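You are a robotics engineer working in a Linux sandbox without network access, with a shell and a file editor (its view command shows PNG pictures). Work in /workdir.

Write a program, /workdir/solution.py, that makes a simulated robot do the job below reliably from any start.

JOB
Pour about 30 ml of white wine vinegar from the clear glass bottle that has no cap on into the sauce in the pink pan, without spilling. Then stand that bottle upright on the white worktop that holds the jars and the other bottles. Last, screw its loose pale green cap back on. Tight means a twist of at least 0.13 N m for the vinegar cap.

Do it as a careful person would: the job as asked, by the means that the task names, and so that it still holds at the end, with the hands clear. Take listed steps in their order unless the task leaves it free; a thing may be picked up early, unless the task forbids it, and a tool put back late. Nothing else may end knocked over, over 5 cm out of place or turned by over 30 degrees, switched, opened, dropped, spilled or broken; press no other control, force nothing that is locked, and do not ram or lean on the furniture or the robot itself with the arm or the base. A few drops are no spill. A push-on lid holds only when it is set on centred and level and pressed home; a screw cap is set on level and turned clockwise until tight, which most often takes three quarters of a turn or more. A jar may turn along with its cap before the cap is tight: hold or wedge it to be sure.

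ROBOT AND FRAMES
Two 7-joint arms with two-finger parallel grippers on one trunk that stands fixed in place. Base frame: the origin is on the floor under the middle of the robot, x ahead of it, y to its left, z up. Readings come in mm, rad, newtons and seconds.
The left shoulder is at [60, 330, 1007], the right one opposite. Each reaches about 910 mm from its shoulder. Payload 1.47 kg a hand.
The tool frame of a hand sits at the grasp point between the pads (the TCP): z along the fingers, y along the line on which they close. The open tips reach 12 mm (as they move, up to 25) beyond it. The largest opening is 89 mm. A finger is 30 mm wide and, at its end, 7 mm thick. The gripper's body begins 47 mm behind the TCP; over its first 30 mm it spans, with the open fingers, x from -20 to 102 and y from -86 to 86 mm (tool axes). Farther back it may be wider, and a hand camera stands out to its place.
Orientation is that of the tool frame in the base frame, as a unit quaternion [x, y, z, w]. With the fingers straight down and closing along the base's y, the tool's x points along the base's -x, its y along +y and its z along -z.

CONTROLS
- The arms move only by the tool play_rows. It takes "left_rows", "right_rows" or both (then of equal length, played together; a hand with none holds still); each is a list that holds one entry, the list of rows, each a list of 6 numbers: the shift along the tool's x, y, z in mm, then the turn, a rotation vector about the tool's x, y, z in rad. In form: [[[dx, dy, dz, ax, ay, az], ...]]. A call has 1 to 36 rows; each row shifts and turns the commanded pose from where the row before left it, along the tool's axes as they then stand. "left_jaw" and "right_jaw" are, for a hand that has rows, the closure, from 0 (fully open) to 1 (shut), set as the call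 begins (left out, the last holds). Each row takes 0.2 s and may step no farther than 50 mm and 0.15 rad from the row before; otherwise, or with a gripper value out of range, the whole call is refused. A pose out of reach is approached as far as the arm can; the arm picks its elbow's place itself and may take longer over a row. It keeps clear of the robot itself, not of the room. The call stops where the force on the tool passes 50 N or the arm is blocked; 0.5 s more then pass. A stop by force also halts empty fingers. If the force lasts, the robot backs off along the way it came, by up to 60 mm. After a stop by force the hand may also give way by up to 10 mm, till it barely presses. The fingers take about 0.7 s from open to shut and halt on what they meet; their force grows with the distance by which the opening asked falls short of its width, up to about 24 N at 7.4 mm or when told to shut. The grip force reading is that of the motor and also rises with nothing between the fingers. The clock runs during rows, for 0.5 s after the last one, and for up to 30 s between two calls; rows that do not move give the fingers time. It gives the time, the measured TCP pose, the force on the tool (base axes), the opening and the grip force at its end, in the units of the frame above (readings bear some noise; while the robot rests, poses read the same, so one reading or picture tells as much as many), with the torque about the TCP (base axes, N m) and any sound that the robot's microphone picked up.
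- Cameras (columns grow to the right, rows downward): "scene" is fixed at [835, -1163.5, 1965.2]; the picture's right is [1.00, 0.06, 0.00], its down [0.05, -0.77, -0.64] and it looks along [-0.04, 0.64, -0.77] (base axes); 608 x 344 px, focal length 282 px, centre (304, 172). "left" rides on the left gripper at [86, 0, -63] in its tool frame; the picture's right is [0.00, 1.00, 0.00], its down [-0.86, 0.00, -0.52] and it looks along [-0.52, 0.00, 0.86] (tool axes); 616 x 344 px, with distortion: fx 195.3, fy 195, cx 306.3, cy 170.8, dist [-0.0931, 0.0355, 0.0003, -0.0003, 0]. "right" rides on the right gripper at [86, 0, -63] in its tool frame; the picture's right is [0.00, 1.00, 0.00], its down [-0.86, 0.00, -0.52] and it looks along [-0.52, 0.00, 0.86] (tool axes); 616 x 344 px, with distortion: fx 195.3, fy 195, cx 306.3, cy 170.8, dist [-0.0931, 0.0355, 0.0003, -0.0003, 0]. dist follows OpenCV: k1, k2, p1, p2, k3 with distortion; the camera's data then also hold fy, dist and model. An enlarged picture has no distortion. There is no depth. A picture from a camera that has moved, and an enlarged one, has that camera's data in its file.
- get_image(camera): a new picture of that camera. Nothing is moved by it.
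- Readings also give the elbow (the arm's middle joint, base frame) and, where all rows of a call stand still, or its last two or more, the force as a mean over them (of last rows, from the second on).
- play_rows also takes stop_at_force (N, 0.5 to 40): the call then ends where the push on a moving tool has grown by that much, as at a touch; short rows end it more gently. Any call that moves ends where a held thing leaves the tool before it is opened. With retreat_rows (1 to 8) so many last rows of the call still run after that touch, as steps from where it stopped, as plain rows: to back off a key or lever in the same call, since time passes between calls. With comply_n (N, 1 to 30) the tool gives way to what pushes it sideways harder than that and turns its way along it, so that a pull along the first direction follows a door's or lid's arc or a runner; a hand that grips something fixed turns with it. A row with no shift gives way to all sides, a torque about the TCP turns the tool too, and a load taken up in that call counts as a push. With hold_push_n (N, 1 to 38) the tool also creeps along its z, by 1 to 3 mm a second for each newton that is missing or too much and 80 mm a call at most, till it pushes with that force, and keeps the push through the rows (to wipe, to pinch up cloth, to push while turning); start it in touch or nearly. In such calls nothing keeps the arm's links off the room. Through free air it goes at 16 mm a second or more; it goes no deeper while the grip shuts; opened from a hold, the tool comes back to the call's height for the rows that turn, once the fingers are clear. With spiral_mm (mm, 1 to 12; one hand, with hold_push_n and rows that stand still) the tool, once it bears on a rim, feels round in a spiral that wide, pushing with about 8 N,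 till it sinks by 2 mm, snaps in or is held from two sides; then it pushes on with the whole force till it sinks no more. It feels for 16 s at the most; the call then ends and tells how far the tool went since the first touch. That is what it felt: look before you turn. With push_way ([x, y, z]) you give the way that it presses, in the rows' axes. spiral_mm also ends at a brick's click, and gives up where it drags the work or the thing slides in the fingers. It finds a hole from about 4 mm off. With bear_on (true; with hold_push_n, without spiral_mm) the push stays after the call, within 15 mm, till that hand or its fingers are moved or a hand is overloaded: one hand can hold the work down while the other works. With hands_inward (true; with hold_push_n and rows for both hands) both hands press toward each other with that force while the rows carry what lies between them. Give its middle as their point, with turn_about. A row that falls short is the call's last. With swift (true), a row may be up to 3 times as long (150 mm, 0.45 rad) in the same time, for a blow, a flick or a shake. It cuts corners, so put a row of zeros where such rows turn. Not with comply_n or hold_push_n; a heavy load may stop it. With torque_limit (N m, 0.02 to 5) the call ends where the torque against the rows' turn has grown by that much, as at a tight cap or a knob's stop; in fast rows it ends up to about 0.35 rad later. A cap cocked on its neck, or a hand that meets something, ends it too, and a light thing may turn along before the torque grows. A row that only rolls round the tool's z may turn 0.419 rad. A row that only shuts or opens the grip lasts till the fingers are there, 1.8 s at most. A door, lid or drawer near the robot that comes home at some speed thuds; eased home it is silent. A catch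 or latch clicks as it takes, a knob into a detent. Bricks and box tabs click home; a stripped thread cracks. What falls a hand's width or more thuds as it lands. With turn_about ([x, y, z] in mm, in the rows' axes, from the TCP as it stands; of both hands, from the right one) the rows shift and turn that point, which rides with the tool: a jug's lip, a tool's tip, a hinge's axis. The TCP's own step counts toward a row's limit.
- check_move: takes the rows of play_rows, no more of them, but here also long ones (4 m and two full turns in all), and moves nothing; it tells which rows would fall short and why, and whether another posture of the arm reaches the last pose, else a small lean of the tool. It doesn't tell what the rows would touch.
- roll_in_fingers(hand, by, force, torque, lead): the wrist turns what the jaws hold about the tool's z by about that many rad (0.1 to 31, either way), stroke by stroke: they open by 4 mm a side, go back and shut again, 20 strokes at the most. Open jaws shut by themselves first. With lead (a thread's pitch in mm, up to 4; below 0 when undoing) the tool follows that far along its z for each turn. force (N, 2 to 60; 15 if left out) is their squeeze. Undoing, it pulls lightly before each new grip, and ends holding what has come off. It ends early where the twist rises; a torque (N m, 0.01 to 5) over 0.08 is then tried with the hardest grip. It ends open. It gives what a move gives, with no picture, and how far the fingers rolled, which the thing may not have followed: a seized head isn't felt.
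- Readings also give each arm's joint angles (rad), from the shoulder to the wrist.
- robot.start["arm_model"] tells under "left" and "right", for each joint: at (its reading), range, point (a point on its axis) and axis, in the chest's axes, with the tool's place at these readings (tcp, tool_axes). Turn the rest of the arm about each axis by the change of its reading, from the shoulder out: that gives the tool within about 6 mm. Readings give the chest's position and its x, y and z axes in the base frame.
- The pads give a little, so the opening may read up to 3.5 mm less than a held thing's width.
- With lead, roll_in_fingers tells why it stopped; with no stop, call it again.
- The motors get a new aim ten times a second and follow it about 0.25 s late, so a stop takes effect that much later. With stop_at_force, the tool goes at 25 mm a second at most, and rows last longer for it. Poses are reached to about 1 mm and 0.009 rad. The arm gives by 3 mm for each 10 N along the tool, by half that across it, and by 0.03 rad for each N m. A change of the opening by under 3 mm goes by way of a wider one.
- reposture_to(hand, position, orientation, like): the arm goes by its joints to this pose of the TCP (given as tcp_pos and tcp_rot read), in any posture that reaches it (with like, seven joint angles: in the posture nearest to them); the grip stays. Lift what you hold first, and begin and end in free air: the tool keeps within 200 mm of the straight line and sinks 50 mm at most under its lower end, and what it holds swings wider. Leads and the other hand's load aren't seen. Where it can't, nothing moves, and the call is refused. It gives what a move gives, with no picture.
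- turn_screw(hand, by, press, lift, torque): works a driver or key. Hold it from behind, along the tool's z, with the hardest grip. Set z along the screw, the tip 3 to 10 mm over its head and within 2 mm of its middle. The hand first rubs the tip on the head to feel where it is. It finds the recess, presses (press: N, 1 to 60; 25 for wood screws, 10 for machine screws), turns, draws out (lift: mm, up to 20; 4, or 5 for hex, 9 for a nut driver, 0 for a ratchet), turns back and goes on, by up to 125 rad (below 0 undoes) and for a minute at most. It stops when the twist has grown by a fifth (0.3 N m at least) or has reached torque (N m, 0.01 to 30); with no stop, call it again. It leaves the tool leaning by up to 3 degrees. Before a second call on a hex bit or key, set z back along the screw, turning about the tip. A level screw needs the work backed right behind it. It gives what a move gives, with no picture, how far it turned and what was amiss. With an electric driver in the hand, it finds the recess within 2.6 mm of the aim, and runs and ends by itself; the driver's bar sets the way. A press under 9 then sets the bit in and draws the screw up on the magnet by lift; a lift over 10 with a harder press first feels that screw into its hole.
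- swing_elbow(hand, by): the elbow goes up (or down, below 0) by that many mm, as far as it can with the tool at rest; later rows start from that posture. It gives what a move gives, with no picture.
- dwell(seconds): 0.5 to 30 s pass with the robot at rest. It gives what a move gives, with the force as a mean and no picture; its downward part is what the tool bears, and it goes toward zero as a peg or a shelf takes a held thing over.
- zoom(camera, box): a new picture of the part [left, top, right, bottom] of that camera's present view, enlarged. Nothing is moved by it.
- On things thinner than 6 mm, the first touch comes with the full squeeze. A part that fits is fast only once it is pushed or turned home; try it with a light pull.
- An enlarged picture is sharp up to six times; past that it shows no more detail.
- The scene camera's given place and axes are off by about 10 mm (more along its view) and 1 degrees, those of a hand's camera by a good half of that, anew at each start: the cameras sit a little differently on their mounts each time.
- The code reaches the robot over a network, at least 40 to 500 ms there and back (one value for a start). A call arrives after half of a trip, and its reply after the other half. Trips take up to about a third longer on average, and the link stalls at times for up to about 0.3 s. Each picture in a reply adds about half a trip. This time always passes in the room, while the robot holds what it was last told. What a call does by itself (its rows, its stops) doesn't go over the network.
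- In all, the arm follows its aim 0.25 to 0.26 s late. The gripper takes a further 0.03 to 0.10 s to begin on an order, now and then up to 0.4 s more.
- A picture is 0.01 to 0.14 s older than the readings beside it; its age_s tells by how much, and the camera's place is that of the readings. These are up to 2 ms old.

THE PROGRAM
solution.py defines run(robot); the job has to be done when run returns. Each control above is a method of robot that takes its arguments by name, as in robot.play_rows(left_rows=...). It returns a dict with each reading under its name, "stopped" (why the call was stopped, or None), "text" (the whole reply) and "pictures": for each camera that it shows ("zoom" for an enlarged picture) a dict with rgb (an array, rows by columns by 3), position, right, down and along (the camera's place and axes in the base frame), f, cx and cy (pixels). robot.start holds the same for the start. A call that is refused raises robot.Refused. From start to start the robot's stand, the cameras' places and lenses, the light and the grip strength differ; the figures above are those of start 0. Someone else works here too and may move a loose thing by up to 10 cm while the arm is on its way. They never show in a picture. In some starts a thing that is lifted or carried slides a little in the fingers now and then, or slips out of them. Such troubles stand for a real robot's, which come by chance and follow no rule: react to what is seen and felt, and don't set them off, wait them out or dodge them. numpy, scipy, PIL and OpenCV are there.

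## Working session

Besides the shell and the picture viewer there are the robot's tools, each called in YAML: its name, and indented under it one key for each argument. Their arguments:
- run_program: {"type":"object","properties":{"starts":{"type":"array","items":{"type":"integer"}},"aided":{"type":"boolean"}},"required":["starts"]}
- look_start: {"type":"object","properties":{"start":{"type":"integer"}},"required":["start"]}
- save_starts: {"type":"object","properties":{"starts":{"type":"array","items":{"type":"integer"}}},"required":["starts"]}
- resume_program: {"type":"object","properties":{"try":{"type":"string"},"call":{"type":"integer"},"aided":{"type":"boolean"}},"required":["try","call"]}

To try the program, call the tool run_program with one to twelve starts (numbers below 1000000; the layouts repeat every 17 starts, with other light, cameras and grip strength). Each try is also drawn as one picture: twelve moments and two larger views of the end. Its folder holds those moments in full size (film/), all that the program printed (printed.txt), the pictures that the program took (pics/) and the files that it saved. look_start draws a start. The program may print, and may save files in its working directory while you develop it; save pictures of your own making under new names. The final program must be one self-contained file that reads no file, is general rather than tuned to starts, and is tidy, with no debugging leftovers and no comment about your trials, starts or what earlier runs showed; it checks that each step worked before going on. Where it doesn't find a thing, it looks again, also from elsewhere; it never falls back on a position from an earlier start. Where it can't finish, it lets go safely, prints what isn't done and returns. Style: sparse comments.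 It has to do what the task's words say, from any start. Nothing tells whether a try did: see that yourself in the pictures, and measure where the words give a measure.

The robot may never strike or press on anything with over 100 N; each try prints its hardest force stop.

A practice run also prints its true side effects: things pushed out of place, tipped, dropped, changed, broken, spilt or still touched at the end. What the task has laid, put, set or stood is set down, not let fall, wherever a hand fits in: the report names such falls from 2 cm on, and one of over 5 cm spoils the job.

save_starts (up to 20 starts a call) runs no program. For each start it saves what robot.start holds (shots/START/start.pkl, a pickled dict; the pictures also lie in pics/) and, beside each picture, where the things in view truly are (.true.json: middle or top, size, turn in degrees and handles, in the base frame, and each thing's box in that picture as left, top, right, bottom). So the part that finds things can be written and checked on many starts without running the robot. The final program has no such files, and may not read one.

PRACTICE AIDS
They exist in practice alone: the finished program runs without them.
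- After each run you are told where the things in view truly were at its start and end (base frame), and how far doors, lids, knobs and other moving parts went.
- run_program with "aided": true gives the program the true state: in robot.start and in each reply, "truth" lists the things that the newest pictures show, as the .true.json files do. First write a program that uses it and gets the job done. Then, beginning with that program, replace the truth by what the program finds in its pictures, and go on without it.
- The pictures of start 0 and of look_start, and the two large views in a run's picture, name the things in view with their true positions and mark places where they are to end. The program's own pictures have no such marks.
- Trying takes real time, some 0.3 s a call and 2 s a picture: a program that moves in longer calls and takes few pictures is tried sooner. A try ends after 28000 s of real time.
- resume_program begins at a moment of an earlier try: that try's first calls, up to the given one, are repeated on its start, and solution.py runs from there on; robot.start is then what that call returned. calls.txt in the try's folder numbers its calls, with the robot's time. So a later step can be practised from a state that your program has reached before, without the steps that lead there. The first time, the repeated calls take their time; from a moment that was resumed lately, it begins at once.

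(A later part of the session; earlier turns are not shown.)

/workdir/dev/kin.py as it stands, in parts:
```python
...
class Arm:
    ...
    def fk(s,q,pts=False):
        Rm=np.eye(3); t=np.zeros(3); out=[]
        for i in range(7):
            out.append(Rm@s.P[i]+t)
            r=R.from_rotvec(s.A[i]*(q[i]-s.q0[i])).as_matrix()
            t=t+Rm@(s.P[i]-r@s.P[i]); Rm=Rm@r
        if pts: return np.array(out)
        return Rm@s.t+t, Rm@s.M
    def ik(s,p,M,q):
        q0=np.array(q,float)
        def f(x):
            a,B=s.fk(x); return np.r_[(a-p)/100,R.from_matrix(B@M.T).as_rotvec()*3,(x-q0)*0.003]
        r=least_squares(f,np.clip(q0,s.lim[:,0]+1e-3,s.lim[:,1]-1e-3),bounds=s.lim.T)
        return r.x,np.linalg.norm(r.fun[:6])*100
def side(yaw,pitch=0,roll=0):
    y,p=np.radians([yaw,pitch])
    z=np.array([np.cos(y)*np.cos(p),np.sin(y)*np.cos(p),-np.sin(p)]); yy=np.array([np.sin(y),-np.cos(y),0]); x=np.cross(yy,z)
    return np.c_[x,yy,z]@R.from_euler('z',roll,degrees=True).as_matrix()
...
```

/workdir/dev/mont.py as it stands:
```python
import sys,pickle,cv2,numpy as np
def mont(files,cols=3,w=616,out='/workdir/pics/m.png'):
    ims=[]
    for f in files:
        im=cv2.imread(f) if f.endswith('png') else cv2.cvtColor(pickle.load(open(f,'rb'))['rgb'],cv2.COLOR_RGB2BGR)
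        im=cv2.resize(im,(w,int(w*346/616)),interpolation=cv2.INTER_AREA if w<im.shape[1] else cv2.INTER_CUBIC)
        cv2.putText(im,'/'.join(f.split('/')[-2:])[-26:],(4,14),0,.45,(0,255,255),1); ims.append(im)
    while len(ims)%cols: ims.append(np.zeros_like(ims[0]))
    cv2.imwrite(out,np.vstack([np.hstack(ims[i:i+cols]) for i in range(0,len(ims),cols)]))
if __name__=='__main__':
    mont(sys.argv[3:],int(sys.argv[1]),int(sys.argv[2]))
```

run_program:
  starts: [3]
  aided: true

```text
start 3: the program ran to its end; ended at 292 s after 136 calls; force stops 0; side effects: vinegar tipped; picture: runs/005_start3/film.png
truly, at the start (base frame, mm): vinegar bottle middle [442.0, 172.0, 998.0], turned -59.0 degrees; saute pan middle [617.0, 318.0, 950.0], turned -139.0 degrees; second worktop top [838.0, -433.0, 910.0], turned -90.0 degrees; rear right burner knob middle [421.0, 195.0, 838.0], turned to 0.0 degrees (shut 0.0, open 160.0); measuring spoon middle [531.0, 389.0, 918.0], turned -55.0 degrees; front right burner knob middle [421.0, 90.0, 838.0], turned to 0.0 degrees (shut 0.0, open 160.0); vinegar cap middle [580.0, -50.0, 918.0], turned -90.0 degrees; garlic powder lid middle [680.0, -155.0, 1002.0], turned -102.0 degrees; teaspoon measure middle [584.0, -209.0, 913.0], turned -78.0 degrees
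truly, at the end (base frame, mm): vinegar bottle middle [693.0, -38.0, 937.0], turned -78.0 degrees; saute pan middle [615.0, 319.0, 950.0], turned -139.0 degrees; second worktop top [838.0, -433.0, 910.0], turned -90.0 degrees; teaspoon measure middle [584.0, -209.0, 913.0], turned -78.0 degrees; garlic powder lid middle [680.0, -155.0, 1002.0], turned -102.0 degrees; garlic powder jar middle [680.0, -155.0, 958.0], turned -102.0 degrees; ground ginger jar middle [719.0, -82.0, 965.0], turned -90.0 degrees; ground ginger lid middle [719.0, -82.0, 1016.0], turned -90.0 degrees; garlic bulb middle [680.0, -255.0, 936.0], turned -90.0 degrees; front right burner knob middle [421.0, 90.0, 838.0], turned to 0.0 degrees (shut 0.0, open 160.0); tablespoon measure middle [570.0, -348.0, 914.0], turned -85.0 degrees; maple syrup bottle middle [825.0, -100.0, 1001.0], turned -80.0 degrees; maple syrup cap middle [825.0, -100.0, 1088.0], turned -80.0 degrees; rear right burner knob middle [421.0, 195.0, 838.0], turned to 0.0 degrees (shut 0.0, open 160.0); chilli paste middle [683.0, 247.0, 925.0]; second top drawer middle [776.0, -218.0, 788.0], slid to 0.0 (shut 0.0, open 475.0)
truly, parts that move: rear right burner knob turns from 0 (shut) to 160 (open) degrees: 0 at the start, 0 to 0 on the way, 0 at the end; front right burner knob turns from 0 (shut) to 160 (open) degrees: 0 at the start, 0 to 0 on the way, 0 at the end; oven knob turns from 0 (shut) to 240 (open) degrees: 0 at the start, 0 to 0 on the way, 0 at the end; kitchen scale tare button slides from 0 (shut) to 2 (open) mm: -0 at the start, -0 to -0 on the way, -0 at the end; cupboard drawer slides from 0 (shut) to 475 (open) mm: 0 at the start, 0 to 0 on the way, 0 at the end; rear left burner knob turns from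 0 (shut) to 160 (open) degrees: 0 at the start, 0 to 0 on the way, 0 at the end; second top drawer slides from 0 (shut) to 475 (open) mm: 0 at the start, 0 to 0 on the way, 0 at the end
.57  0.94 -0.81  2.03 -2.89] [-0.5, -0.9, -0.6] 0.0 wrist [ 489.  167. 1433.] [256.4, 336.2, 1228.2] 278.5
None
TEXT ['hardest press of base, trunk or arm so far: 57 N', 'stops so far: 5']
go left [ 693.  -38. 1080.] err [-150.9  149.1   74.8] [-0.29 -0.15  2.23] [ 2.7  -0.73 -1.51  1.13 -0.79  1.93 -2.84] [-0.8, -0.3, -0.8] 0.0 wrist [ 493.  170. 1401.] [258.1, 365.1, 1227.4] 283.2
None
STOPPED roll_in_fingers the jaws are shut, and hold nothing
TEXT ['hardest press of base, trunk or arm so far: 57 N', 'stops so far: 5', 'fingers rolled: 0.0', 'strokes: 0', 'stopped: the jaws are shut, and hold nothing']
time_s: 286.1
left_tcp_pos: [542.0, 110.9, 1154.9]
left_tcp_rot: [0.282, 0.959, -0.002, 0.002]
left_force: [-0.1, 0.0, -0.7]
left_mean force: [-0.09, 0.03, 0.08]
left_ft_torque: [0.0, -0.01, 0.0]
left_finger_gap: 0.0
left_finger_force: 22.8
left_joint angles: [2.704, -0.728, -1.506, 1.129, -0.791, 1.93, -2.843]
left_elbow: [258.1, 365.1, 1227.4]
right_tcp_pos: [589.2, -59.6, 985.7]
right_tcp_rot: [0.692, 0.153, 0.689, -0.155]
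right_force: [0.2, -0.1, 1.4]
right_mean force: [0.15, -0.11, -0.18]
right_ft_torque: [-0.01, -0.01, 0.01]
right_finger_gap: 0.0
right_finger_force: 22.6
right_joint angles: [1.37, 0.906, -1.04, 2.388, 0.089, -1.306, 0.731]
right_elbow: [156.0, -93.6, 1166.9]
chest position: [0.0, -0.1, 1007.0]
chest axes: [[1.0, 0.0, 0.0], [0.0, 1.0, 0.0], [0.0, 0.0, 1.0]]
hardest press of base, trunk or arm so far: 57 N
stops so far: 5
fingers rolled: 0.0
strokes: 0
stopped: the jaws are shut, and hold nothing
None {'name': 'vinegar bottle', 'centre': [693.0, -38.0, 937.0], 'size': [53.0, 53.0, 166.0], 'yaw': -78.0, 'tilt': 90, 'foot_top_z': [899.0, 974.0]}
TEXT ['left hand out of reach, approached as far as the arm can: row 3 (row 3: joint 1 at its end (1 is at the shoulder); short by 7.0 mm and 0.0 rad)', 'hardest press of base, trunk or arm so far: 57 N', 'stops so far: 5']
go left [ 542.   110.9 1234.9] err [ -1.   -0.6 -19.1] [-0.06 -0.22 -0.11] [ 3.06 -0.7  -1.68  0.66 -0.88  2.16 -2.97] [0.1, -0.8, 0.1] 0.0 wrist [ 484.  163. 1462.] [257.4, 296.0, 1226.3] 288.1
TEXT ['hardest press of base, trunk or arm so far: 57 N', 'stops so far: 5']
jaw right 88.7 0.0 [1.0, 0.2, 0.8]
TEXT ['hardest press of base, trunk or arm so far: 57 N', 'stops so far: 5']
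go right [507.73 -97.74 985.6 ] err [ 0.47 -0.06  0.  ] [-0.02  0.08  0.02] [ 1.5   0.81 -1.08  2.69  0.11 -1.48  0.69] [-1.2, 0.2, 0.7] 88.7 wrist [ 305. -246.  928.] [121.9, -106.0, 1194.2] 291.6
```

```bash
cd /workdir; grep -v "^TEXT \['hardest" runs/005_start3/printed.txt | cut -c1-260 | awk 'NR<=32 || /STOP|TEXT|^8[0-9]|^91|vinegar/' | cut -c1-250 | head -90
```

```text
go left [ 330.  400. 1280.] err [ 0.  1. -1.] [-0.11  0.02  0.08] [ 1.56 -0.84 -0.59  1.39 -0.65  2.38 -2.86] [0.4, 0.4, 0.4] 88.8 wrist [ 269.  446. 1526.] [87.2, 519.3, 1236.3] 2.7
repost right [364.0, 94.1, 1075.1] [2.351, 1.401, -1.794, 2.679, -0.248, -1.124, 1.508] 9.0
go right [378.36 108.36 985.  ] err [0.04 0.54 0.  ] [-0.12 -0.14 -0.1 ] [ 2.27  1.54 -1.47  2.63  0.11 -1.14  1.48] [-0.4, -0.3, -0.1] 89.2 wrist [ 257. -119.  978.] [-90.2, -74.0, 1013.6] 10.7
go right [442. 172. 985.] err [1.1 0.4 0. ] [-0.19 -0.17 -0.03] [ 2.04  1.49 -1.45  2.29  0.11 -1.04  1.4 ] [0.2, -0.6, -0.8] 89.2 wrist [321. -55. 972.] [-26.7, -42.5, 1024.5] 12.6
jaw right 51.1 27.6 [-0.2, 0.6, 0.3]
go right [ 442.  172. 1105.] err [0.4 0.3 0.1] [-0.27 -0.2  -0.1 ] [ 2.09  1.22 -1.69  2.27 -0.25 -0.97  1.4 ] [-0.2, 1.2, -2.8] 51.1 wrist [ 321.  -55. 1093.] [-29.6, -66.4, 1115.4] 16.4
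go right [ 520.  100. 1120.] err [0.4 0.2 0.5] [-0.15 -0.06  0.08] [ 1.78  1.14 -1.67  2.19 -0.34 -1.19  1.38] [-0.1, -0.9, -3.4] 51.1 wrist [ 399. -127. 1107.] [54.5, -61.7, 1130.9] 18.0
go right [ 600. -450. 1120.] err [-0.2  0.1 -0.2] [-0.01 -0.08  0.1 ] [ 1.    0.99 -1.74  2.48 -0.39 -1.28  1.2 ] [0.5, 0.0, -3.7] 51.1 wrist [ 344. -477. 1092.] [233.0, -154.2, 1173.5] 22.5
go right [ 850. -555. 1012.] err [ 0.7 -0.2  0.4] [-0.18 -0.14  0.06] [ 0.25  1.37 -1.26  1.33 -0.01 -0.78  1.21] [0.4, 0.1, -2.8] 51.1 wrist [ 594. -555.  986.] [354.5, -306.9, 1049.6] 26.2
STOPPED play_rows stopped in row 7 (right hand): the force on the tool changed by as much as was asked; the commanded pose now lies on the row's line, as far along as the tool got
TEXT ['the right wrist leant on something, up to 5 N', "stopped in row 7 (right hand): the force on the tool changed by as much as was asked; the commanded pose now lies on the row's line, as far along as the tool got"]
go right [ 850. -555.  975.] err [ 0.3  0.6 22.9] [-0.18 -0.14  0.06] [ 0.25  1.41 -1.26  1.33  0.03 -0.78  1.2 ] [0.6, -0.4, -0.6] 51.1 wrist [ 594. -554.  970.] [352.8, -305.8, 1039.2] 28.4
jaw right 66.3 0.0 [0.1, 0.1, -0.7]
{'name': 'vinegar bottle', 'centre': [850.0, -554.0, 1011.0], 'size': [53.0, 53.0, 166.0], 'yaw': -120.0, 'tilt': 0, 'foot_top_z': [928.0, 1094.0]}
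go right [ 850. -555.  998.] err [ 0.2  0.3 -0.1] [ 0.25  0.05 -0.01] [ 0.25  1.4  -1.26  1.33  0.02 -0.78  1.21] [0.4, -0.5, -1.0] 66.3 wrist [ 594. -554.  971.] [354.0, -305.1, 1038.5] 33.3
jaw right 51.0 27.6 [0.0, 0.3, -0.2]
go right [ 850. -555. 1060.] err [-0.4 -0.3  0.4] [ 0.26  0.13 -0.02] [ 0.24  1.25 -1.24  1.34 -0.15 -0.74  1.24] [0.1, 0.1, -2.8] 51.0 wrist [ 592. -556. 1036.] [347.7, -309.0, 1084.8] 36.4
go right [ 600. -450. 1120.] err [-0.1  0.1  0.8] [0.51 0.2  0.1 ] [ 1.02  0.93 -1.74  2.48 -0.4  -1.26  1.16] [-0.2, -0.3, -2.4] 51.0 wrist [ 345. -475. 1091.] [224.7, -162.0, 1189.5] 39.1
go right [ 520.  100. 1120.] err [ 1.  -0.2  2.1] [ 0.01  0.18 -0.21] [ 1.8   1.07 -1.64  2.2  -0.35 -1.16  1.31] [0.1, 0.6, -3.3] 51.0 wrist [ 397. -126. 1103.] [56.7, -72.1, 1151.5] 43.7
go right [ 658.21  251.5  1065.5 ] err [ 0.99 -1.3   4.  ] [ 0.31  0.27 -0.02] [ 0.92  1.33 -1.19  0.81 -0.36 -0.88  1.45] [0.2, -0.3, -2.8] 51.0 wrist [ 601.   -1. 1059.] [275.8, -128.7, 1060.3] 46.8
go right [ 583.06  294.89 1064.54] err [1.04 0.31 3.56] [ 0.38 -0.12  0.29] [ 1.1   1.05 -0.73  1.24 -0.4  -0.84  2.29] [0.5, 0.5, -3.1] 51.0 wrist [ 514.   52. 1021.] [212.9, -100.0, 1121.9] 51.2
go right [ 582.52  295.2  1070.28] err [ 1.08 -0.2   2.92] [0.4  0.03 0.17] [ 1.08  1.01 -0.67  1.25 -0.42 -0.82  2.38] [0.1, -1.0, -3.3] 51.0 wrist [ 512.   52. 1024.] [215.1, -109.0, 1125.9] 53.7
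86 0 53.7 86.11326596678701 [ 0.06 -0.03 -1.  ] [-1.   -0.02 -0.06] [-0.02  1.   -0.03] {'name': 'vinegar bottle', 'centre': [595.0, 288.0, 1074.0], 'size': [53.0, 53.0, 166.0], 'yaw': -105.0, 'tilt': 86, 'foot_top_z': [1036.0, 1112.0]}
86 1 55.8 86.11326596678701 [ 0.06 -0.03 -1.  ] [-1.   -0.02 -0.06] [-0.02  1.   -0.03] {'name': 'vinegar bottle', 'centre': [595.0, 288.0, 1074.0], 'size': [53.0, 53.0, 166.0], 'yaw': -105.0, 'tilt': 86, 'foot_top_z': [1036.0, 1112.0]}
86 2 59.9 86.11326596678701 [ 0.06 -0.03 -1.  ] [-1.   -0.02 -0.06] [-0.02  1.   -0.03] {'name': 'vinegar bottle', 'centre': [595.0, 288.0, 1074.0], 'size': [53.0, 53.0, 166.0], 'yaw': -105.0, 'tilt': 86, 'foot_top_z': [1036.0, 1112.0]}
go right [ 658.21  251.5  1065.5 ] err [ 1.69 -0.8   3.2 ] [ 0.23  0.41 -0.02] [ 0.91  1.34 -1.21  0.79 -0.35 -0.87  1.47] [0.3, -0.1, -3.0] 51.0 wrist [ 601.    0. 1060.] [275.1, -130.9, 1058.9] 66.0
go right [ 520.  100. 1120.] err [ 0.9 -0.6  3. ] [0.59 0.07 0.15] [ 1.79  1.06 -1.62  2.2  -0.34 -1.17  1.3 ] [-0.8, -0.2, -2.4] 51.0 wrist [ 399. -127. 1101.] [53.4, -70.6, 1152.3] 68.3
go right [ 600. -450. 1120.] err [ 1.4 -0.6  0.4] [0.41 0.05 0.02] [ 1.02  0.92 -1.72  2.48 -0.39 -1.25  1.14] [-0.3, -0.4, -3.4] 51.0 wrist [ 346. -476. 1089.] [223.9, -163.3, 1189.0] 72.9
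go right [ 850. -555. 1012.] err [ 1.1  0.1 -1.3] [ 0.26  0.13 -0.02] [ 0.24  1.34 -1.21  1.33 -0.01 -0.77  1.16] [-0.3, 0.5, -2.9] 51.0 wrist [ 595. -554.  981.] [352.8, -311.8, 1054.6] 75.8
STOPPED play_rows stopped in row 9 (right hand): the arm was blocked (hand on something outside); the commanded pose is now the measured one
TEXT ['the right wrist leant on something, up to 50 N', 'hardest press of base, trunk or arm so far: 43 N', 'stops so far: 1', 'stopped in row 9 (right hand): the arm was blocked (hand on something outside); the commanded pose is now the measured one
go right [ 850. -555.  975.] err [ 1.8 -0.8 32. ] [-0.89 -1.1  -0.01] [ 0.23  1.38 -1.22  1.31  0.05 -0.78  1.13] [1.2, -0.1, -2.3] 51.0 wrist [ 596. -554.  969.] [354.3, -310.5, 1045.7] 78.3
TEXT ['the right wrist leant on something, up to 15 N', 'hardest press of base, trunk or arm so far: 43 N', 'stops so far: 1']
TEXT ['the right wrist leant on something, up to 6 N', 'hardest press of base, trunk or arm so far: 43 N', 'stops so far: 1']
{'name': 'vinegar bottle', 'centre': [854.0, -557.0, 1011.0], 'size': [53.0, 53.0, 166.0], 'yaw': -121.0, 'tilt': 0, 'foot_top_z': [928.0, 1094.0]}
TEXT ['the right wrist leant on something, up to 20 N', 'hardest press of base, trunk or arm so far: 43 N', 'stops so far: 1']
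TEXT ['the right wrist leant on something, up to 24 N', 'hardest press of base, trunk or arm so far: 43 N', 'stops so far: 1']
TEXT ['the right wrist leant on something, up to 23 N', 'hardest press of base, trunk or arm so far: 43 N', 'stops so far: 1']
87.5 0 103.1 87.56896359539329 [ 0.04 -0.02 -1.  ] [-1.   -0.02 -0.04] [-0.02  1.   -0.02] {'name': 'vinegar bottle', 'centre': [591.0, 295.0, 1073.0], 'size': [53.0, 53.0, 166.0], 'yaw': -110.0, 'tilt': 88, 'foot_top_z': [1038.0, 1109.0]}
87.5 1 105.2 87.56896359539329 [ 0.04 -0.02 -1.  ] [-1.   -0.02 -0.04] [-0.02  1.   -0.02] {'name': 'vinegar bottle', 'centre': [591.0, 295.0, 1073.0], 'size': [53.0, 53.0, 166.0], 'yaw': -110.0, 'tilt': 88, 'foot_top_z': [1038.0, 1109.0]}
87.5 2 109.2 87.56896359539329 [ 0.04 -0.02 -1.  ] [-1.   -0.02 -0.04] [-0.02  1.   -0.02] {'name': 'vinegar bottle', 'centre': [591.0, 295.0, 1073.0], 'size': [53.0, 53.0, 166.0], 'yaw': -110.0, 'tilt': 88, 'foot_top_z': [1038.0, 1109.0]}
STOPPED play_rows stopped in row 8 (right hand): the arm was blocked (hand on something outside); the commanded pose is now the measured one
TEXT ['the right wrist leant on something, up to 58 N', 'hardest press of base, trunk or arm so far: 57 N', 'stops so far: 2', 'stopped in row 8 (right hand): the arm was blocked (hand on something outside); the commanded pose is now the measured one
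{'name': 'vinegar bottle', 'centre': [856.0, -558.0, 1011.0], 'size': [53.0, 53.0, 166.0], 'yaw': -121.0, 'tilt': 0, 'foot_top_z': [928.0, 1094.0]}
TEXT ['the right wrist leant on something, up to 20 N', 'hardest press of base, trunk or arm so far: 57 N', 'stops so far: 2']
TEXT ['the right wrist leant on something, up to 28 N', 'hardest press of base, trunk or arm so far: 57 N', 'stops so far: 2']
TEXT ['the right wrist leant on something, up to 18 N', 'hardest press of base, trunk or arm so far: 57 N', 'stops so far: 2']
89 0 155.4 89.18970856293436 [ 0.01 -0.01 -1.  ] [-1.   -0.02 -0.01] [-0.02  1.   -0.01] {'name': 'vinegar bottle', 'centre': [589.0, 299.0, 1077.0], 'size': [53.0, 53.0, 166.0], 'yaw': -115.0, 'tilt': 89, 'foot_top_z': [1043.0, 1111.0]}
89 1 157.4 88.85406531028576 [ 0.01 -0.01 -1.  ] [-1.   -0.02 -0.01] [-0.02  1.   -0.01] {'name': 'vinegar bottle', 'centre': [589.0, 299.0, 1077.0], 'size': [53.0, 53.0, 166.0], 'yaw': -115.0, 'tilt': 89, 'foot_top_z': [1043.0, 1111.0]}
89 2 161.5 88.85406531028576 [ 0.01 -0.01 -1.  ] [-1.   -0.02 -0.01] [-0.02  1.   -0.01] {'name': 'vinegar bottle', 'centre': [589.0, 299.0, 1077.0], 'size': [53.0, 53.0, 166.0], 'yaw': -115.0, 'tilt': 89, 'foot_top_z': [1043.0, 1111.0]}
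STOPPED play_rows stopped in row 6 (right hand): the arm was blocked (hand on something outside); the commanded pose is now the measured one
TEXT ['the right wrist leant on something, up to 39 N', 'hardest press of base, trunk or arm so far: 57 N', 'stops so far: 3', 'stopped in row 6 (right hand): the arm was blocked (hand on something outside); the commanded pose is now the measured one
TEXT ['the right wrist leant on something, up to 10 N', 'hardest press of base, trunk or arm so far: 57 N', 'stops so far: 3']
TEXT ['the right wrist leant on something, up to 7 N', 'hardest press of base, trunk or arm so far: 57 N', 'stops so far: 3']
{'name': 'vinegar bottle', 'centre': [858.0, -559.0, 1011.0], 'size': [53.0, 53.0, 166.0], 'yaw': -120.0, 'tilt': 0, 'foot_top_z': [928.0, 1094.0]}
TEXT ['the right wrist leant on something, up to 34 N', 'hardest press of base, trunk or arm so far: 57 N', 'stops so far: 3']
TEXT ['the right wrist leant on something, up to 38 N', 'hardest press of base, trunk or arm so far: 57 N', 'stops so far: 3']
TEXT ['the right wrist leant on something, up to 39 N', 'hardest press of base, trunk or arm so far: 57 N', 'stops so far: 3']
91 0 206.9 88.85406531028576 [-0.02  0.01 -1.  ] [-1.   -0.02  0.02] [-0.02  1.    0.01] {'name': 'vinegar bottle', 'centre': [587.0, 304.0, 1080.0], 'size': [53.0, 53.0, 166.0], 'yaw': -124.0, 'tilt': 91, 'foot_top_z': [1046.0, 1114.0]}
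91 1 209.0 88.85406531028576 [-0.02  0.01 -1.  ] [-1.   -0.02  0.02] [-0.02  1.    0.01] {'name': 'vinegar bottle', 'centre': [588.0, 304.0, 1081.0], 'size': [53.0, 53.0, 166.0], 'yaw': -124.0, 'tilt': 91, 'foot_top_z': [1046.0, 1115.0]}
91 2 213.1 88.85406531028576 [-0.02  0.01 -1.  ] [-1.   -0.02  0.02] [-0.02  1.    0.01] {'name': 'vinegar bottle', 'centre': [588.0, 304.0, 1081.0], 'size': [53.0, 53.0, 166.0], 'yaw': -124.0, 'tilt': 91, 'foot_top_z': [1046.0, 1115.0]}
STOPPED play_rows stopped in row 5 (right hand): the arm was blocked (hand on something outside); the commanded pose is now the measured one
TEXT ['the right wrist leant on something, up to 51 N', 'hardest press of base, trunk or arm so far: 57 N', 'stops so far: 4', 'stopped in row 5 (right hand): the arm was blocked (hand on something outside); the commanded pose is now the measured one
TEXT ['the right wrist leant on something, up to 13 N', 'hardest press of base, trunk or arm so far: 57 N', 'stops so far: 4']
TEXT ['the right wrist leant on something, up to 6 N', 'hardest press of base, trunk or arm so far: 57 N', 'stops so far: 4']
{'name': 'vinegar bottle', 'centre': [860.0, -559.0, 1011.0], 'size': [53.0, 53.0, 166.0], 'yaw': -121.0, 'tilt': 0, 'foot_top_z': [928.0, 1094.0]}
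TEXT ['the right wrist leant on something, up to 40 N', 'hardest press of base, trunk or arm so far: 57 N', 'stops so far: 4']
STOPPED play_rows stopped in row 1 (right hand): the arm was blocked (hand on something outside); the commanded pose is now the measured one
TEXT ['the right wrist leant on something, up to 50 N', 'hardest press of base, trunk or arm so far: 57 N', 'stops so far: 5', 'stopped in row 1 (right hand): the arm was blocked (hand on something outside); the commanded pose is now the measured one
TEXT ['the right wrist leant on something, up to 16 N', 'hardest press of base, trunk or arm so far: 57 N', 'stops so far: 5']
TEXT ['left hand out of reach, approached as far as the arm can: row 13 (row 13: joint 1 at its end (1 is at the shoulder); short by 11.0 mm and 0.0 rad)', 'hardest press of base, trunk or arm so far: 57 N', 'stops so far: 5']
{'name': 'vinegar cap', 'centre': [580.0, -50.0, 918.0], 'size': [36.0, 36.0, 16.0], 'yaw': -90.0, 'tilt': 0, 'foot_top_z': [910.0, 926.0]}
STOPPED play_rows stopped in row 2 (right hand): the force on the tool changed by as much as was asked; the commanded pose now lies on the row's line, as far along as the tool got
TEXT ['heard: thud', 'hardest press of base, trunk or arm so far: 57 N', 'stops so far: 5']
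{'name': 'vinegar bottle', 'centre': [693.0, -38.0, 937.0], 'size': [53.0, 53.0, 166.0], 'yaw': -78.0, 'tilt': 90, 'foot_top_z': [899.0, 974.0]}
TEXT ['left hand out of reach, approached as far as the arm can: row 8 (row 8: joint 1 at its end (1 is at the shoulder); short by 22.0 mm and 0.0 rad)', 'hardest press of base, trunk or arm so far: 57 N', 'stops so far: 5']
STOPPED roll_in_fingers the jaws are shut, and hold nothing
None {'name': 'vinegar bottle', 'centre': [693.0, -38.0, 937.0], 'size': [53.0, 53.0, 166.0], 'yaw': -78.0, 'tilt': 90, 'foot_top_z': [899.0, 974.0]}
TEXT ['left hand out of reach, approached as far as the arm can: row 3 (row 3: joint 1 at its end (1 is at the shoulder); short by 7.0 mm and 0.0 rad)', 'hardest press of base, trunk or arm so far: 57 N', 'stops so far: 5']
```

View /workdir/runs/005_start3/film.png

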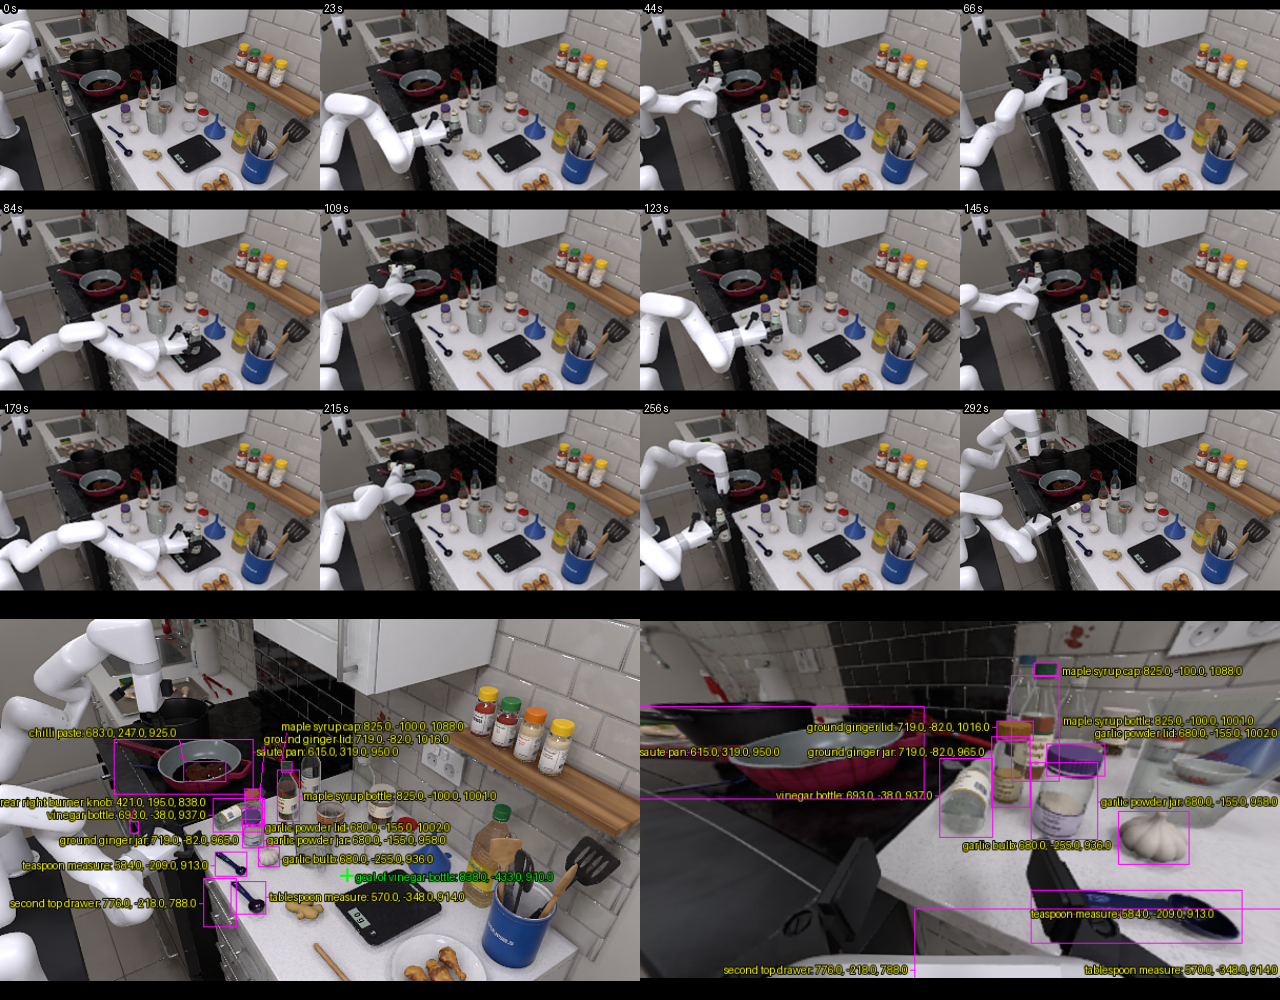

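```bash
cd /workdir/runs/005_start3; python3 ../../dev/mont.py 4 462 s0.pkl s86.pkl s87.5.pkl s89.pkl s91.pkl q86_0.pkl q87.5_0.pkl q87.5_1.pkl q87.5_2.pkl q89_0.pkl q89_1.pkl q89_2.pkl q91_0.pkl q91_1.pkl q91_2.pkl c2.pkl; grep -v "^TEXT \['hardest" printed.txt | grep -A3 "go left" | cut -c1-230 | head -24
```

```text
go left [ 330.  400. 1280.] err [ 0.  1. -1.] [-0.11  0.02  0.08] [ 1.56 -0.84 -0.59  1.39 -0.65  2.38 -2.86] [0.4, 0.4, 0.4] 88.8 wrist [ 269.  446. 1526.] [87.2, 519.3, 1236.3] 2.7
repost right [364.0, 94.1, 1075.1] [2.351, 1.401, -1.794, 2.679, -0.248, -1.124, 1.508] 9.0
go right [378.36 108.36 985.  ] err [0.04 0.54 0.  ] [-0.12 -0.14 -0.1 ] [ 2.27  1.54 -1.47  2.63  0.11 -1.14  1.48] [-0.4, -0.3, -0.1] 89.2 wrist [ 257. -119.  978.] [-90.2, -74.0, 1013.6] 10.7
go right [442. 172. 985.] err [1.1 0.4 0. ] [-0.19 -0.17 -0.03] [ 2.04  1.49 -1.45  2.29  0.11 -1.04  1.4 ] [0.2, -0.6, -0.8] 89.2 wrist [321. -55. 972.] [-26.7, -42.5, 1024.5] 12.6
--
go left [ 580.  -50. 1150.] err [-52.7  93.7  25.7] [-0.03 -0.11  3.06] [ 3.06 -0.73 -1.66  0.85 -0.84  2.03 -2.79] [0.1, -1.1, -0.5] 88.8 wrist [ 480.  104. 1422.] [260.4, 294.5, 1219.8] 253.7
go left [580. -50. 990.] err [-52.4  94.2  26.3] [ 0.07 -0.14  3.2 ] [ 2.67 -0.86 -1.55  1.54 -0.86  1.61 -2.61] [-0.6, 0.4, 0.2] 61.9 wrist [ 492.  111. 1263.] [281.4, 381.9, 1197.9] 255.6
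go left [580. -50. 938.] err [-52.3  94.3  27. ] [ 0.07 -0.14  3.2 ] [ 2.64 -0.91 -1.59  1.65 -0.92  1.51 -2.58] [0.1, 0.1, 0.1] 61.9 wrist [ 494.  113. 1212.] [289.8, 397.4, 1185.0] 257.9
jaw left 0.0 22.6 [-0.2, 0.0, -0.3]
go left [ 520.  100. 1230.] err [-60.5  91.8  27.3] [-0.07 -0.22  3.2 ] [ 2.37 -0.57 -1.22  1.09 -0.66  2.15 -2.9 ] [0.5, -0.2, -0.5] 0.0 wrist [ 406.  246. 1504.] [196.9, 394.3, 1263.0] 264.3
{'name': 'vinegar cap', 'centre': [580.0, -50.0, 918.0], 'size': [36.0, 36.0, 16.0], 'yaw': -90.0, 'tilt': 0, 'foot_top_z': [910.0, 926.0]}
go right [ 590.  -60. 1060.] err [ 0.7 -0.9 -1.7] [ 0.06  0.1  -0.09] [ 1.49  0.7  -1.21  2.42 -0.05 -1.17  0.67] [-0.5, 0.1, -1.5] 51.4 wrist [ 387. -208.  999.] [124.5, -133.3, 1217.3] 267.4
go right [590. -60. 995.] err [ 4.  -2.2 18.6] [ 2.01 -1.96 -0.09] [ 1.37  0.87 -1.07  2.37  0.09 -1.31  0.73] [2.5, 1.8, 25.4] 51.4 wrist [ 394. -210.  944.] [151.4, -104.4, 1175.4] 269.0
--
go left [ 693.  -38. 1140.] err [-151.7  148.1   73.9] [-0.14 -0.07  2.23] [ 3.06 -0.7  -1.69  0.66 -0.88  2.16 -2.97] [-0.4, -0.2, 0.5] 0.0 wrist [ 485.  163. 1460.] [257.1, 293.7, 1228.2] 276.8
go left [ 693.  -38. 1112.] err [-151.8  148.1   74.4] [-0.18 -0.18  2.12] [ 2.84 -0.7  -1.57  0.94 -0.81  2.03 -2.89] [-0.5, -0.9, -0.6] 0.0 wrist [ 489.  167. 1433.] [256.4, 336.2, 1228.2] 278.5
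None
go left [ 693.  -38. 1080.] err [-150.9  149.1   74.8] [-0.29 -0.15  2.23] [ 2.7  -0.73 -1.51  1.13 -0.79  1.93 -2.84] [-0.8, -0.3, -0.8] 0.0 wrist [ 493.  170. 1401.] [258.1, 365.1, 1227.4] 283.2
None
STOPPED roll_in_fingers the jaws are shut, and hold nothing
time_s: 286.1
--
go left [ 542.   110.9 1234.9] err [ -1.   -0.6 -19.1] [-0.06 -0.22 -0.11] [ 3.06 -0.7  -1.68  0.66 -0.88  2.16 -2.97] [0.1, -0.8, 0.1] 0.0 wrist [ 484.  163. 1462.] [257.4, 296.0, 1226.3] 288.1
jaw right 88.7 0.0 [1.0, 0.2, 0.8]
```

View /workdir/pics/m.png

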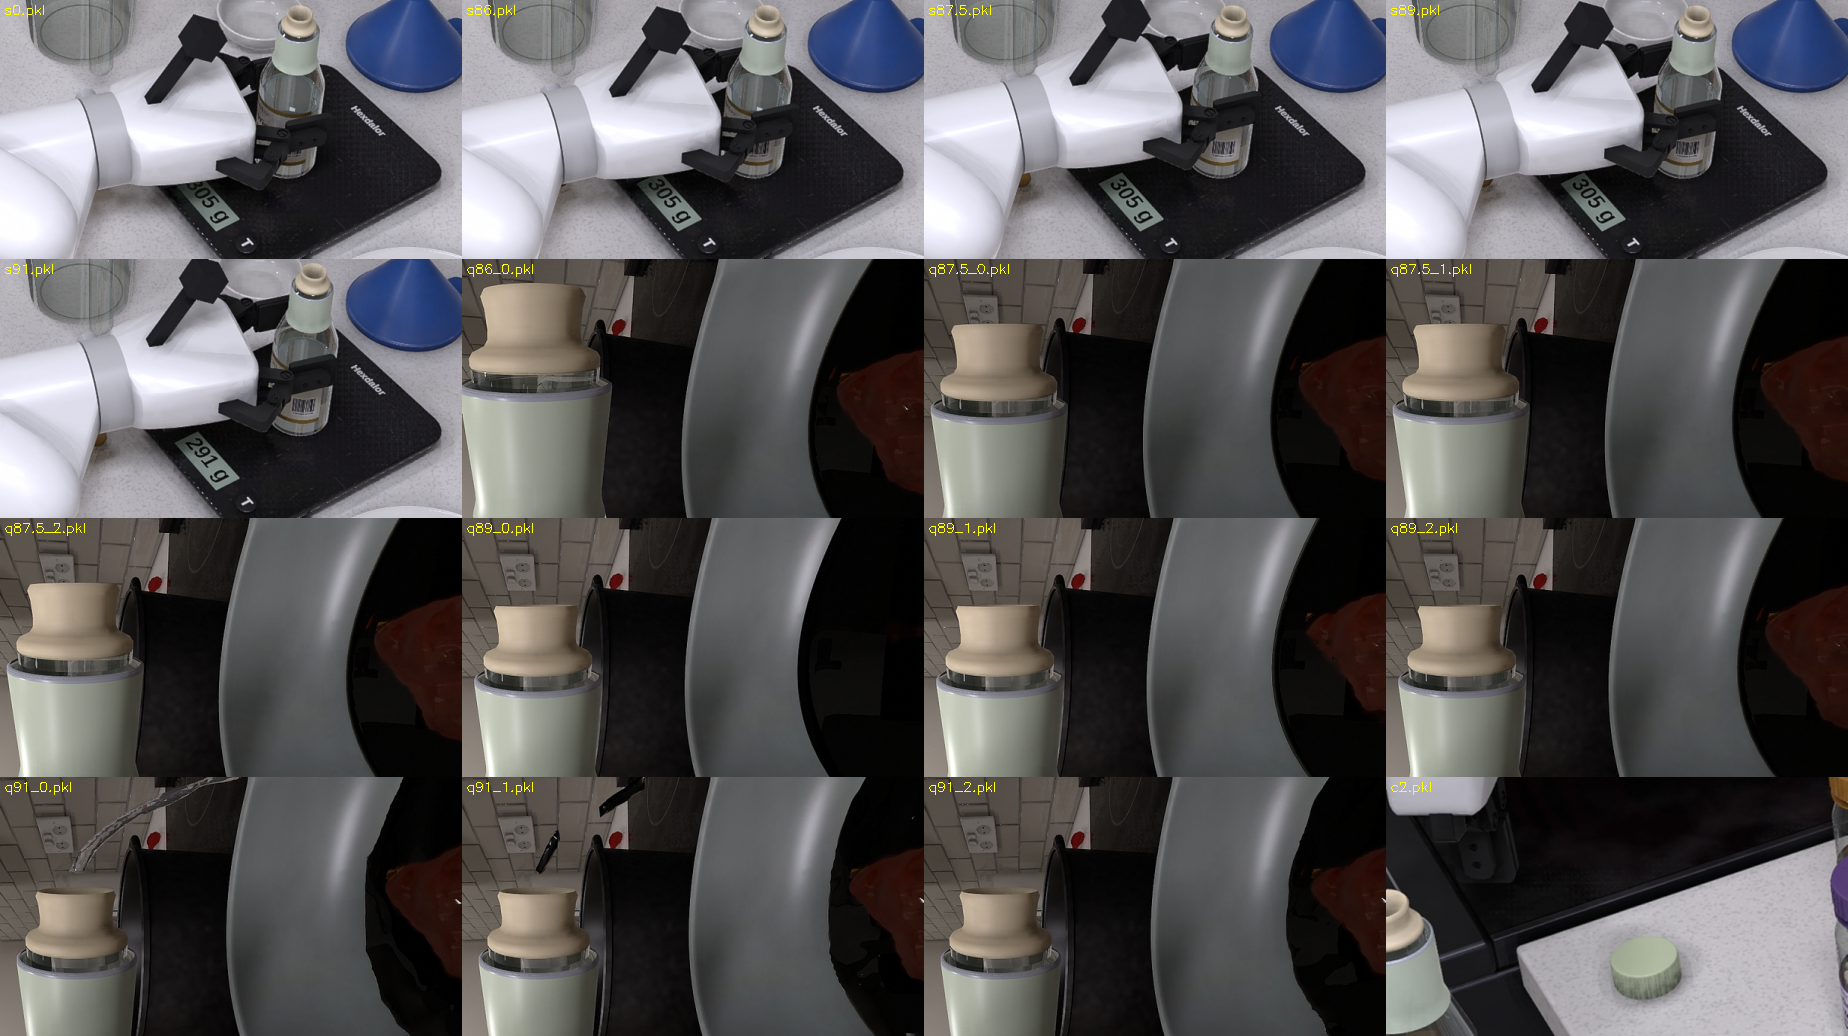

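```bash
cd /workdir; cat > dev/k2.py <<'EOF'
from kin import *
np.set_printoptions(precision=2,suppress=True,linewidth=200)
down=lambda y,t=0: side(y,90-t,180)
a=Arm('left')
for name,p,M in [('v1',[420,60,1150],down(-25,0)),('v2',[560,80,1150],down(-70,-10)),('v3',[520,-130,1150],down(15,-5)),('v4',[600,-20,1150],down(-25,-30)),('cap',[580,-50,938],down(-35)),('cap0',[580,-50,938],down(0)),('cap-90',[580,-50,938],down(-90)),('top',[600,-60,1090],down(-35)),('top',[600,-60,1170],down(25)),('far',[680,-50,938],down(-35)),('far',[580,-150,1090],down(-35))]:
    x,e=a.ik(np.array(p,float),M,[0.6,0.2,0,1.4,0,1.7,-2.6]); print(name,x,round(e,1),a.fk(x,True)[[3,4]].round().tolist())
EOF
cd dev; python3 k2.py
```

```text
v1 [ 0.63 -0.06  0.01  1.58  0.    1.62 -2.94] 0.0 [[89.0, 308.0, 1302.0], [359.0, 105.0, 1397.0]]
v2 [-0.09  1.26  2.34  1.15 -1.57  2.49 -3.05] 70.2 [[330.0, 317.0, 1131.0], [489.0, 128.0, 1381.0]]
v3 [ 0.73  0.79  0.11  0.4  -0.    1.9  -2.08] 43.3 [[240.0, 163.0, 1175.0], [452.0, -35.0, 1373.0]]
v4 [ 0.51  0.83  0.13  0.4  -0.    2.18 -2.96] 127.1 [[276.0, 201.0, 1166.0], [532.0, 49.0, 1353.0]]
cap [ 0.5   0.65  0.21  1.22 -0.13  1.28 -3.05] 0.0 [[247.0, 216.0, 1209.0], [522.0, -1.0, 1185.0]]
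cap0 [ 0.63  0.64 -0.    1.22  0.    1.28 -2.51] 0.0 [[236.0, 201.0, 1210.0], [519.0, -5.0, 1185.0]]
cap-90 [-0.19  1.47  1.9   1.58 -1.57  1.86 -3.05] 107.3 [[354.0, 336.0, 1053.0], [478.0, 30.0, 1170.0]]
top [ 0.54  0.89  0.41  0.4  -0.33  1.83 -3.05] 21.0 [[272.0, 180.0, 1153.0], [521.0, 3.0, 1325.0]]
top [ 0.62  0.78  0.01  0.4  -0.    1.85 -2.08] 53.6 [[257.0, 188.0, 1179.0], [489.0, 20.0, 1383.0]]
far [ 0.39  1.19  0.87  0.4  -0.8   1.64 -3.05] 20.6 [[307.0, 184.0, 1085.0], [599.0, 12.0, 1177.0]]
far [ 0.74  0.91  0.01  0.4  -0.    1.73 -3.01] 48.6 [[253.0, 152.0, 1146.0], [481.0, -59.0, 1310.0]]
```

```bash
cd /workdir/dev; cat > k2.py <<'EOF'
from kin import *
np.set_printoptions(precision=2,suppress=True,linewidth=200)
down=lambda y,t=0: side(y,90-t,180)
a=Arm('left'); q=[2,1.4,-1.6,2.5,0,-1.1,1.4]
def pre(b,y,d): return np.array(b)-side(y)[:,2]*d
for name,p,M in [('pre',pre([392,172,1060],y,100),side(y)) for y in (0,15,30,45)]+[('g',[392,172,985],side(y)) for y in (0,15,30,45)]+[('g',[392,272,985],side(y)) for y in (15,30,45)]+[('pourL',[680,130,1070],side(10,0,-92)),('pourR',[660,360,1070],side(10,0,92)),('place',[590,-70,980],side(-10)),('place',[590,-110,980],side(-25))]:
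    x,e=a.ik(np.array(p,float),M,q); print(name,np.round(p),x,round(e,1),a.fk(x,True)[[3,4]].round().tolist())
a=Arm('right')
for name,p,M in [('v1',[420,-100,1130],down(25,0)),('v2',[500,-200,1130],down(70,0)),('v3',[470,0,1130],down(-10,15)),('v4',[560,-80,1100],down(25,-20)),('cap',[580,-50,938],down(35)),('cap0',[580,-50,938],down(0)),('cap90',[580,-50,938],down(120)),('top',[590,-60,1090],down(35)),('top',[590,-60,1120],down(35)),('top',[580,-60,1130],down(35)),('top',[580,-90,1130],down(35)),('far',[680,-50,938],down(35))]:
    x,e=a.ik(np.array(p,float),M,[0.6,0.2,0,1.4,0,1.7,-2.6]); print(name,x,round(e,1),a.fk(x,True)[[3,4]].round().tolist())
EOF
python3 k2.py
```

```text
pre [ 292.  172. 1060.] [ 3.05  1.53 -1.83  2.71  3.05 -0.4  -1.75] 29.2 [[-227.0, 254.0, 1031.0], [70.0, 71.0, 1075.0]]
pre [ 295.  146. 1060.] [ 3.05  2.06 -1.69  2.83  0.72  0.78  0.76] 47.1 [[-196.0, 255.0, 875.0], [75.0, 100.0, 1036.0]]
pre [ 305.  122. 1060.] [ 3.05  1.89 -1.68  2.69  0.29  0.95  1.16] 0.0 [[-215.0, 254.0, 922.0], [57.0, 59.0, 1030.0]]
pre [ 321.  101. 1060.] [ 2.77  1.61 -1.71  2.4  -0.02  1.16  1.44] 0.0 [[-194.0, 176.0, 1003.0], [93.0, -20.0, 1050.0]]
g [392 172 985] [ 2.72  1.37 -1.21  3.16  0.75 -0.48  1.15] 0.0 [[-185.0, 166.0, 1046.0], [145.0, 241.0, 954.0]]
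g [392 172 985] [ 2.19  0.71 -0.91  2.74  1.65 -1.02  0.04] 0.0 [[-31.0, 130.0, 1207.0], [153.0, 111.0, 909.0]]
g [392 172 985] [ 2.83  1.56 -1.49  2.83  0.02  0.52  1.63] 0.0 [[-202.0, 189.0, 1005.0], [140.0, 114.0, 989.0]]
g [392 172 985] [ 2.65  1.56 -1.51  2.6   0.01  0.84  1.63] 0.0 [[-174.0, 146.0, 1007.0], [164.0, 51.0, 989.0]]
g [392 272 985] [ 2.39  1.02 -1.04  3.14  1.32 -0.72  0.65] 0.0 [[-102.0, 117.0, 1138.0], [142.0, 252.0, 924.0]]
g [392 272 985] [ 2.02  0.68 -0.89  2.82  1.72 -1.04  0.05] 0.0 [[5.0, 124.0, 1214.0], [176.0, 152.0, 909.0]]
g [392 272 985] [ 2.72  1.55 -1.49  2.91  0.02  0.6   1.64] 0.0 [[-187.0, 163.0, 1008.0], [164.0, 151.0, 990.0]]
pourL [ 680  130 1070] [ 1.59  1.13 -1.34  2.12  0.73 -0.48  2.11] 0.0 [[106.0, 59.0, 1122.0], [431.0, 124.0, 1004.0]]
pourR [ 660  360 1070] [ 1.03  1.83 -1.95  2.36 -0.29 -1.18  0.46] 0.0 [[251.0, 109.0, 950.0], [405.0, 383.0, 1106.0]]
place [590 -70 980] [ 1.92  1.61 -1.5   2.17  0.15 -0.43  1.49] 0.0 [[10.0, 37.0, 991.0], [360.0, 47.0, 974.0]]
place [ 590 -110  980] [ 1.78  1.56 -1.47  2.09  0.14 -0.75  1.44] 0.0 [[50.0, 33.0, 1004.0], [398.0, 63.0, 970.0]]
v1 [ 0.61 -0.15 -0.04  1.74 -0.01  1.56 -3.  ] 0.0 [[67.0, -327.0, 1305.0], [356.0, -141.0, 1377.0]]
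v2 [-0.28  1.54  2.7   1.53 -1.57  2.7  -3.05] 18.1 [[346.0, -388.0, 1064.0], [465.0, -272.0, 1374.0]]
v3 [ 0.7   0.04  0.07  1.58 -0.22  1.37 -2.17] 0.0 [[108.0, -285.0, 1297.0], [356.0, -44.0, 1357.0]]
v4 [ 0.39  0.84  0.28  0.4  -0.19  2.22 -3.05] 18.2 [[287.0, -220.0, 1165.0], [555.0, -90.0, 1350.0]]
cap [-0.02  0.51  0.66  1.54 -0.33  1.2  -3.05] 0.0 [[241.0, -302.0, 1242.0], [522.0, -99.0, 1185.0]]
cap0 [ 0.52  0.43 -0.04  1.55  0.02  1.16 -2.66] 0.0 [[208.0, -247.0, 1251.0], [513.0, -85.0, 1185.0]]
cap90 [ 0.66  1.2  -1.14  0.46 -2.09 -1.66 -1.85] 31.6 [[311.0, -195.0, 1092.0], [619.0, -51.0, 1182.0]]
top [-0.04  0.6   0.89  1.03 -0.46  1.68 -3.05] 0.0 [[255.0, -296.0, 1229.0], [532.0, -109.0, 1337.0]]
top [ 0.03  0.67  0.93  0.84 -0.54  1.82 -3.05] 0.0 [[265.0, -281.0, 1217.0], [532.0, -109.0, 1367.0]]
top [ 0.03  0.63  0.91  0.86 -0.5   1.82 -3.05] 0.0 [[257.0, -283.0, 1225.0], [522.0, -109.0, 1377.0]]
top [-0.15  0.61  1.07  0.98 -0.54  1.8  -3.05] 0.0 [[253.0, -313.0, 1233.0], [522.0, -139.0, 1377.0]]
far [ 0.03  1.02  0.97  0.84 -0.78  1.56 -3.05] 0.0 [[324.0, -278.0, 1134.0], [622.0, -99.0, 1185.0]]
```

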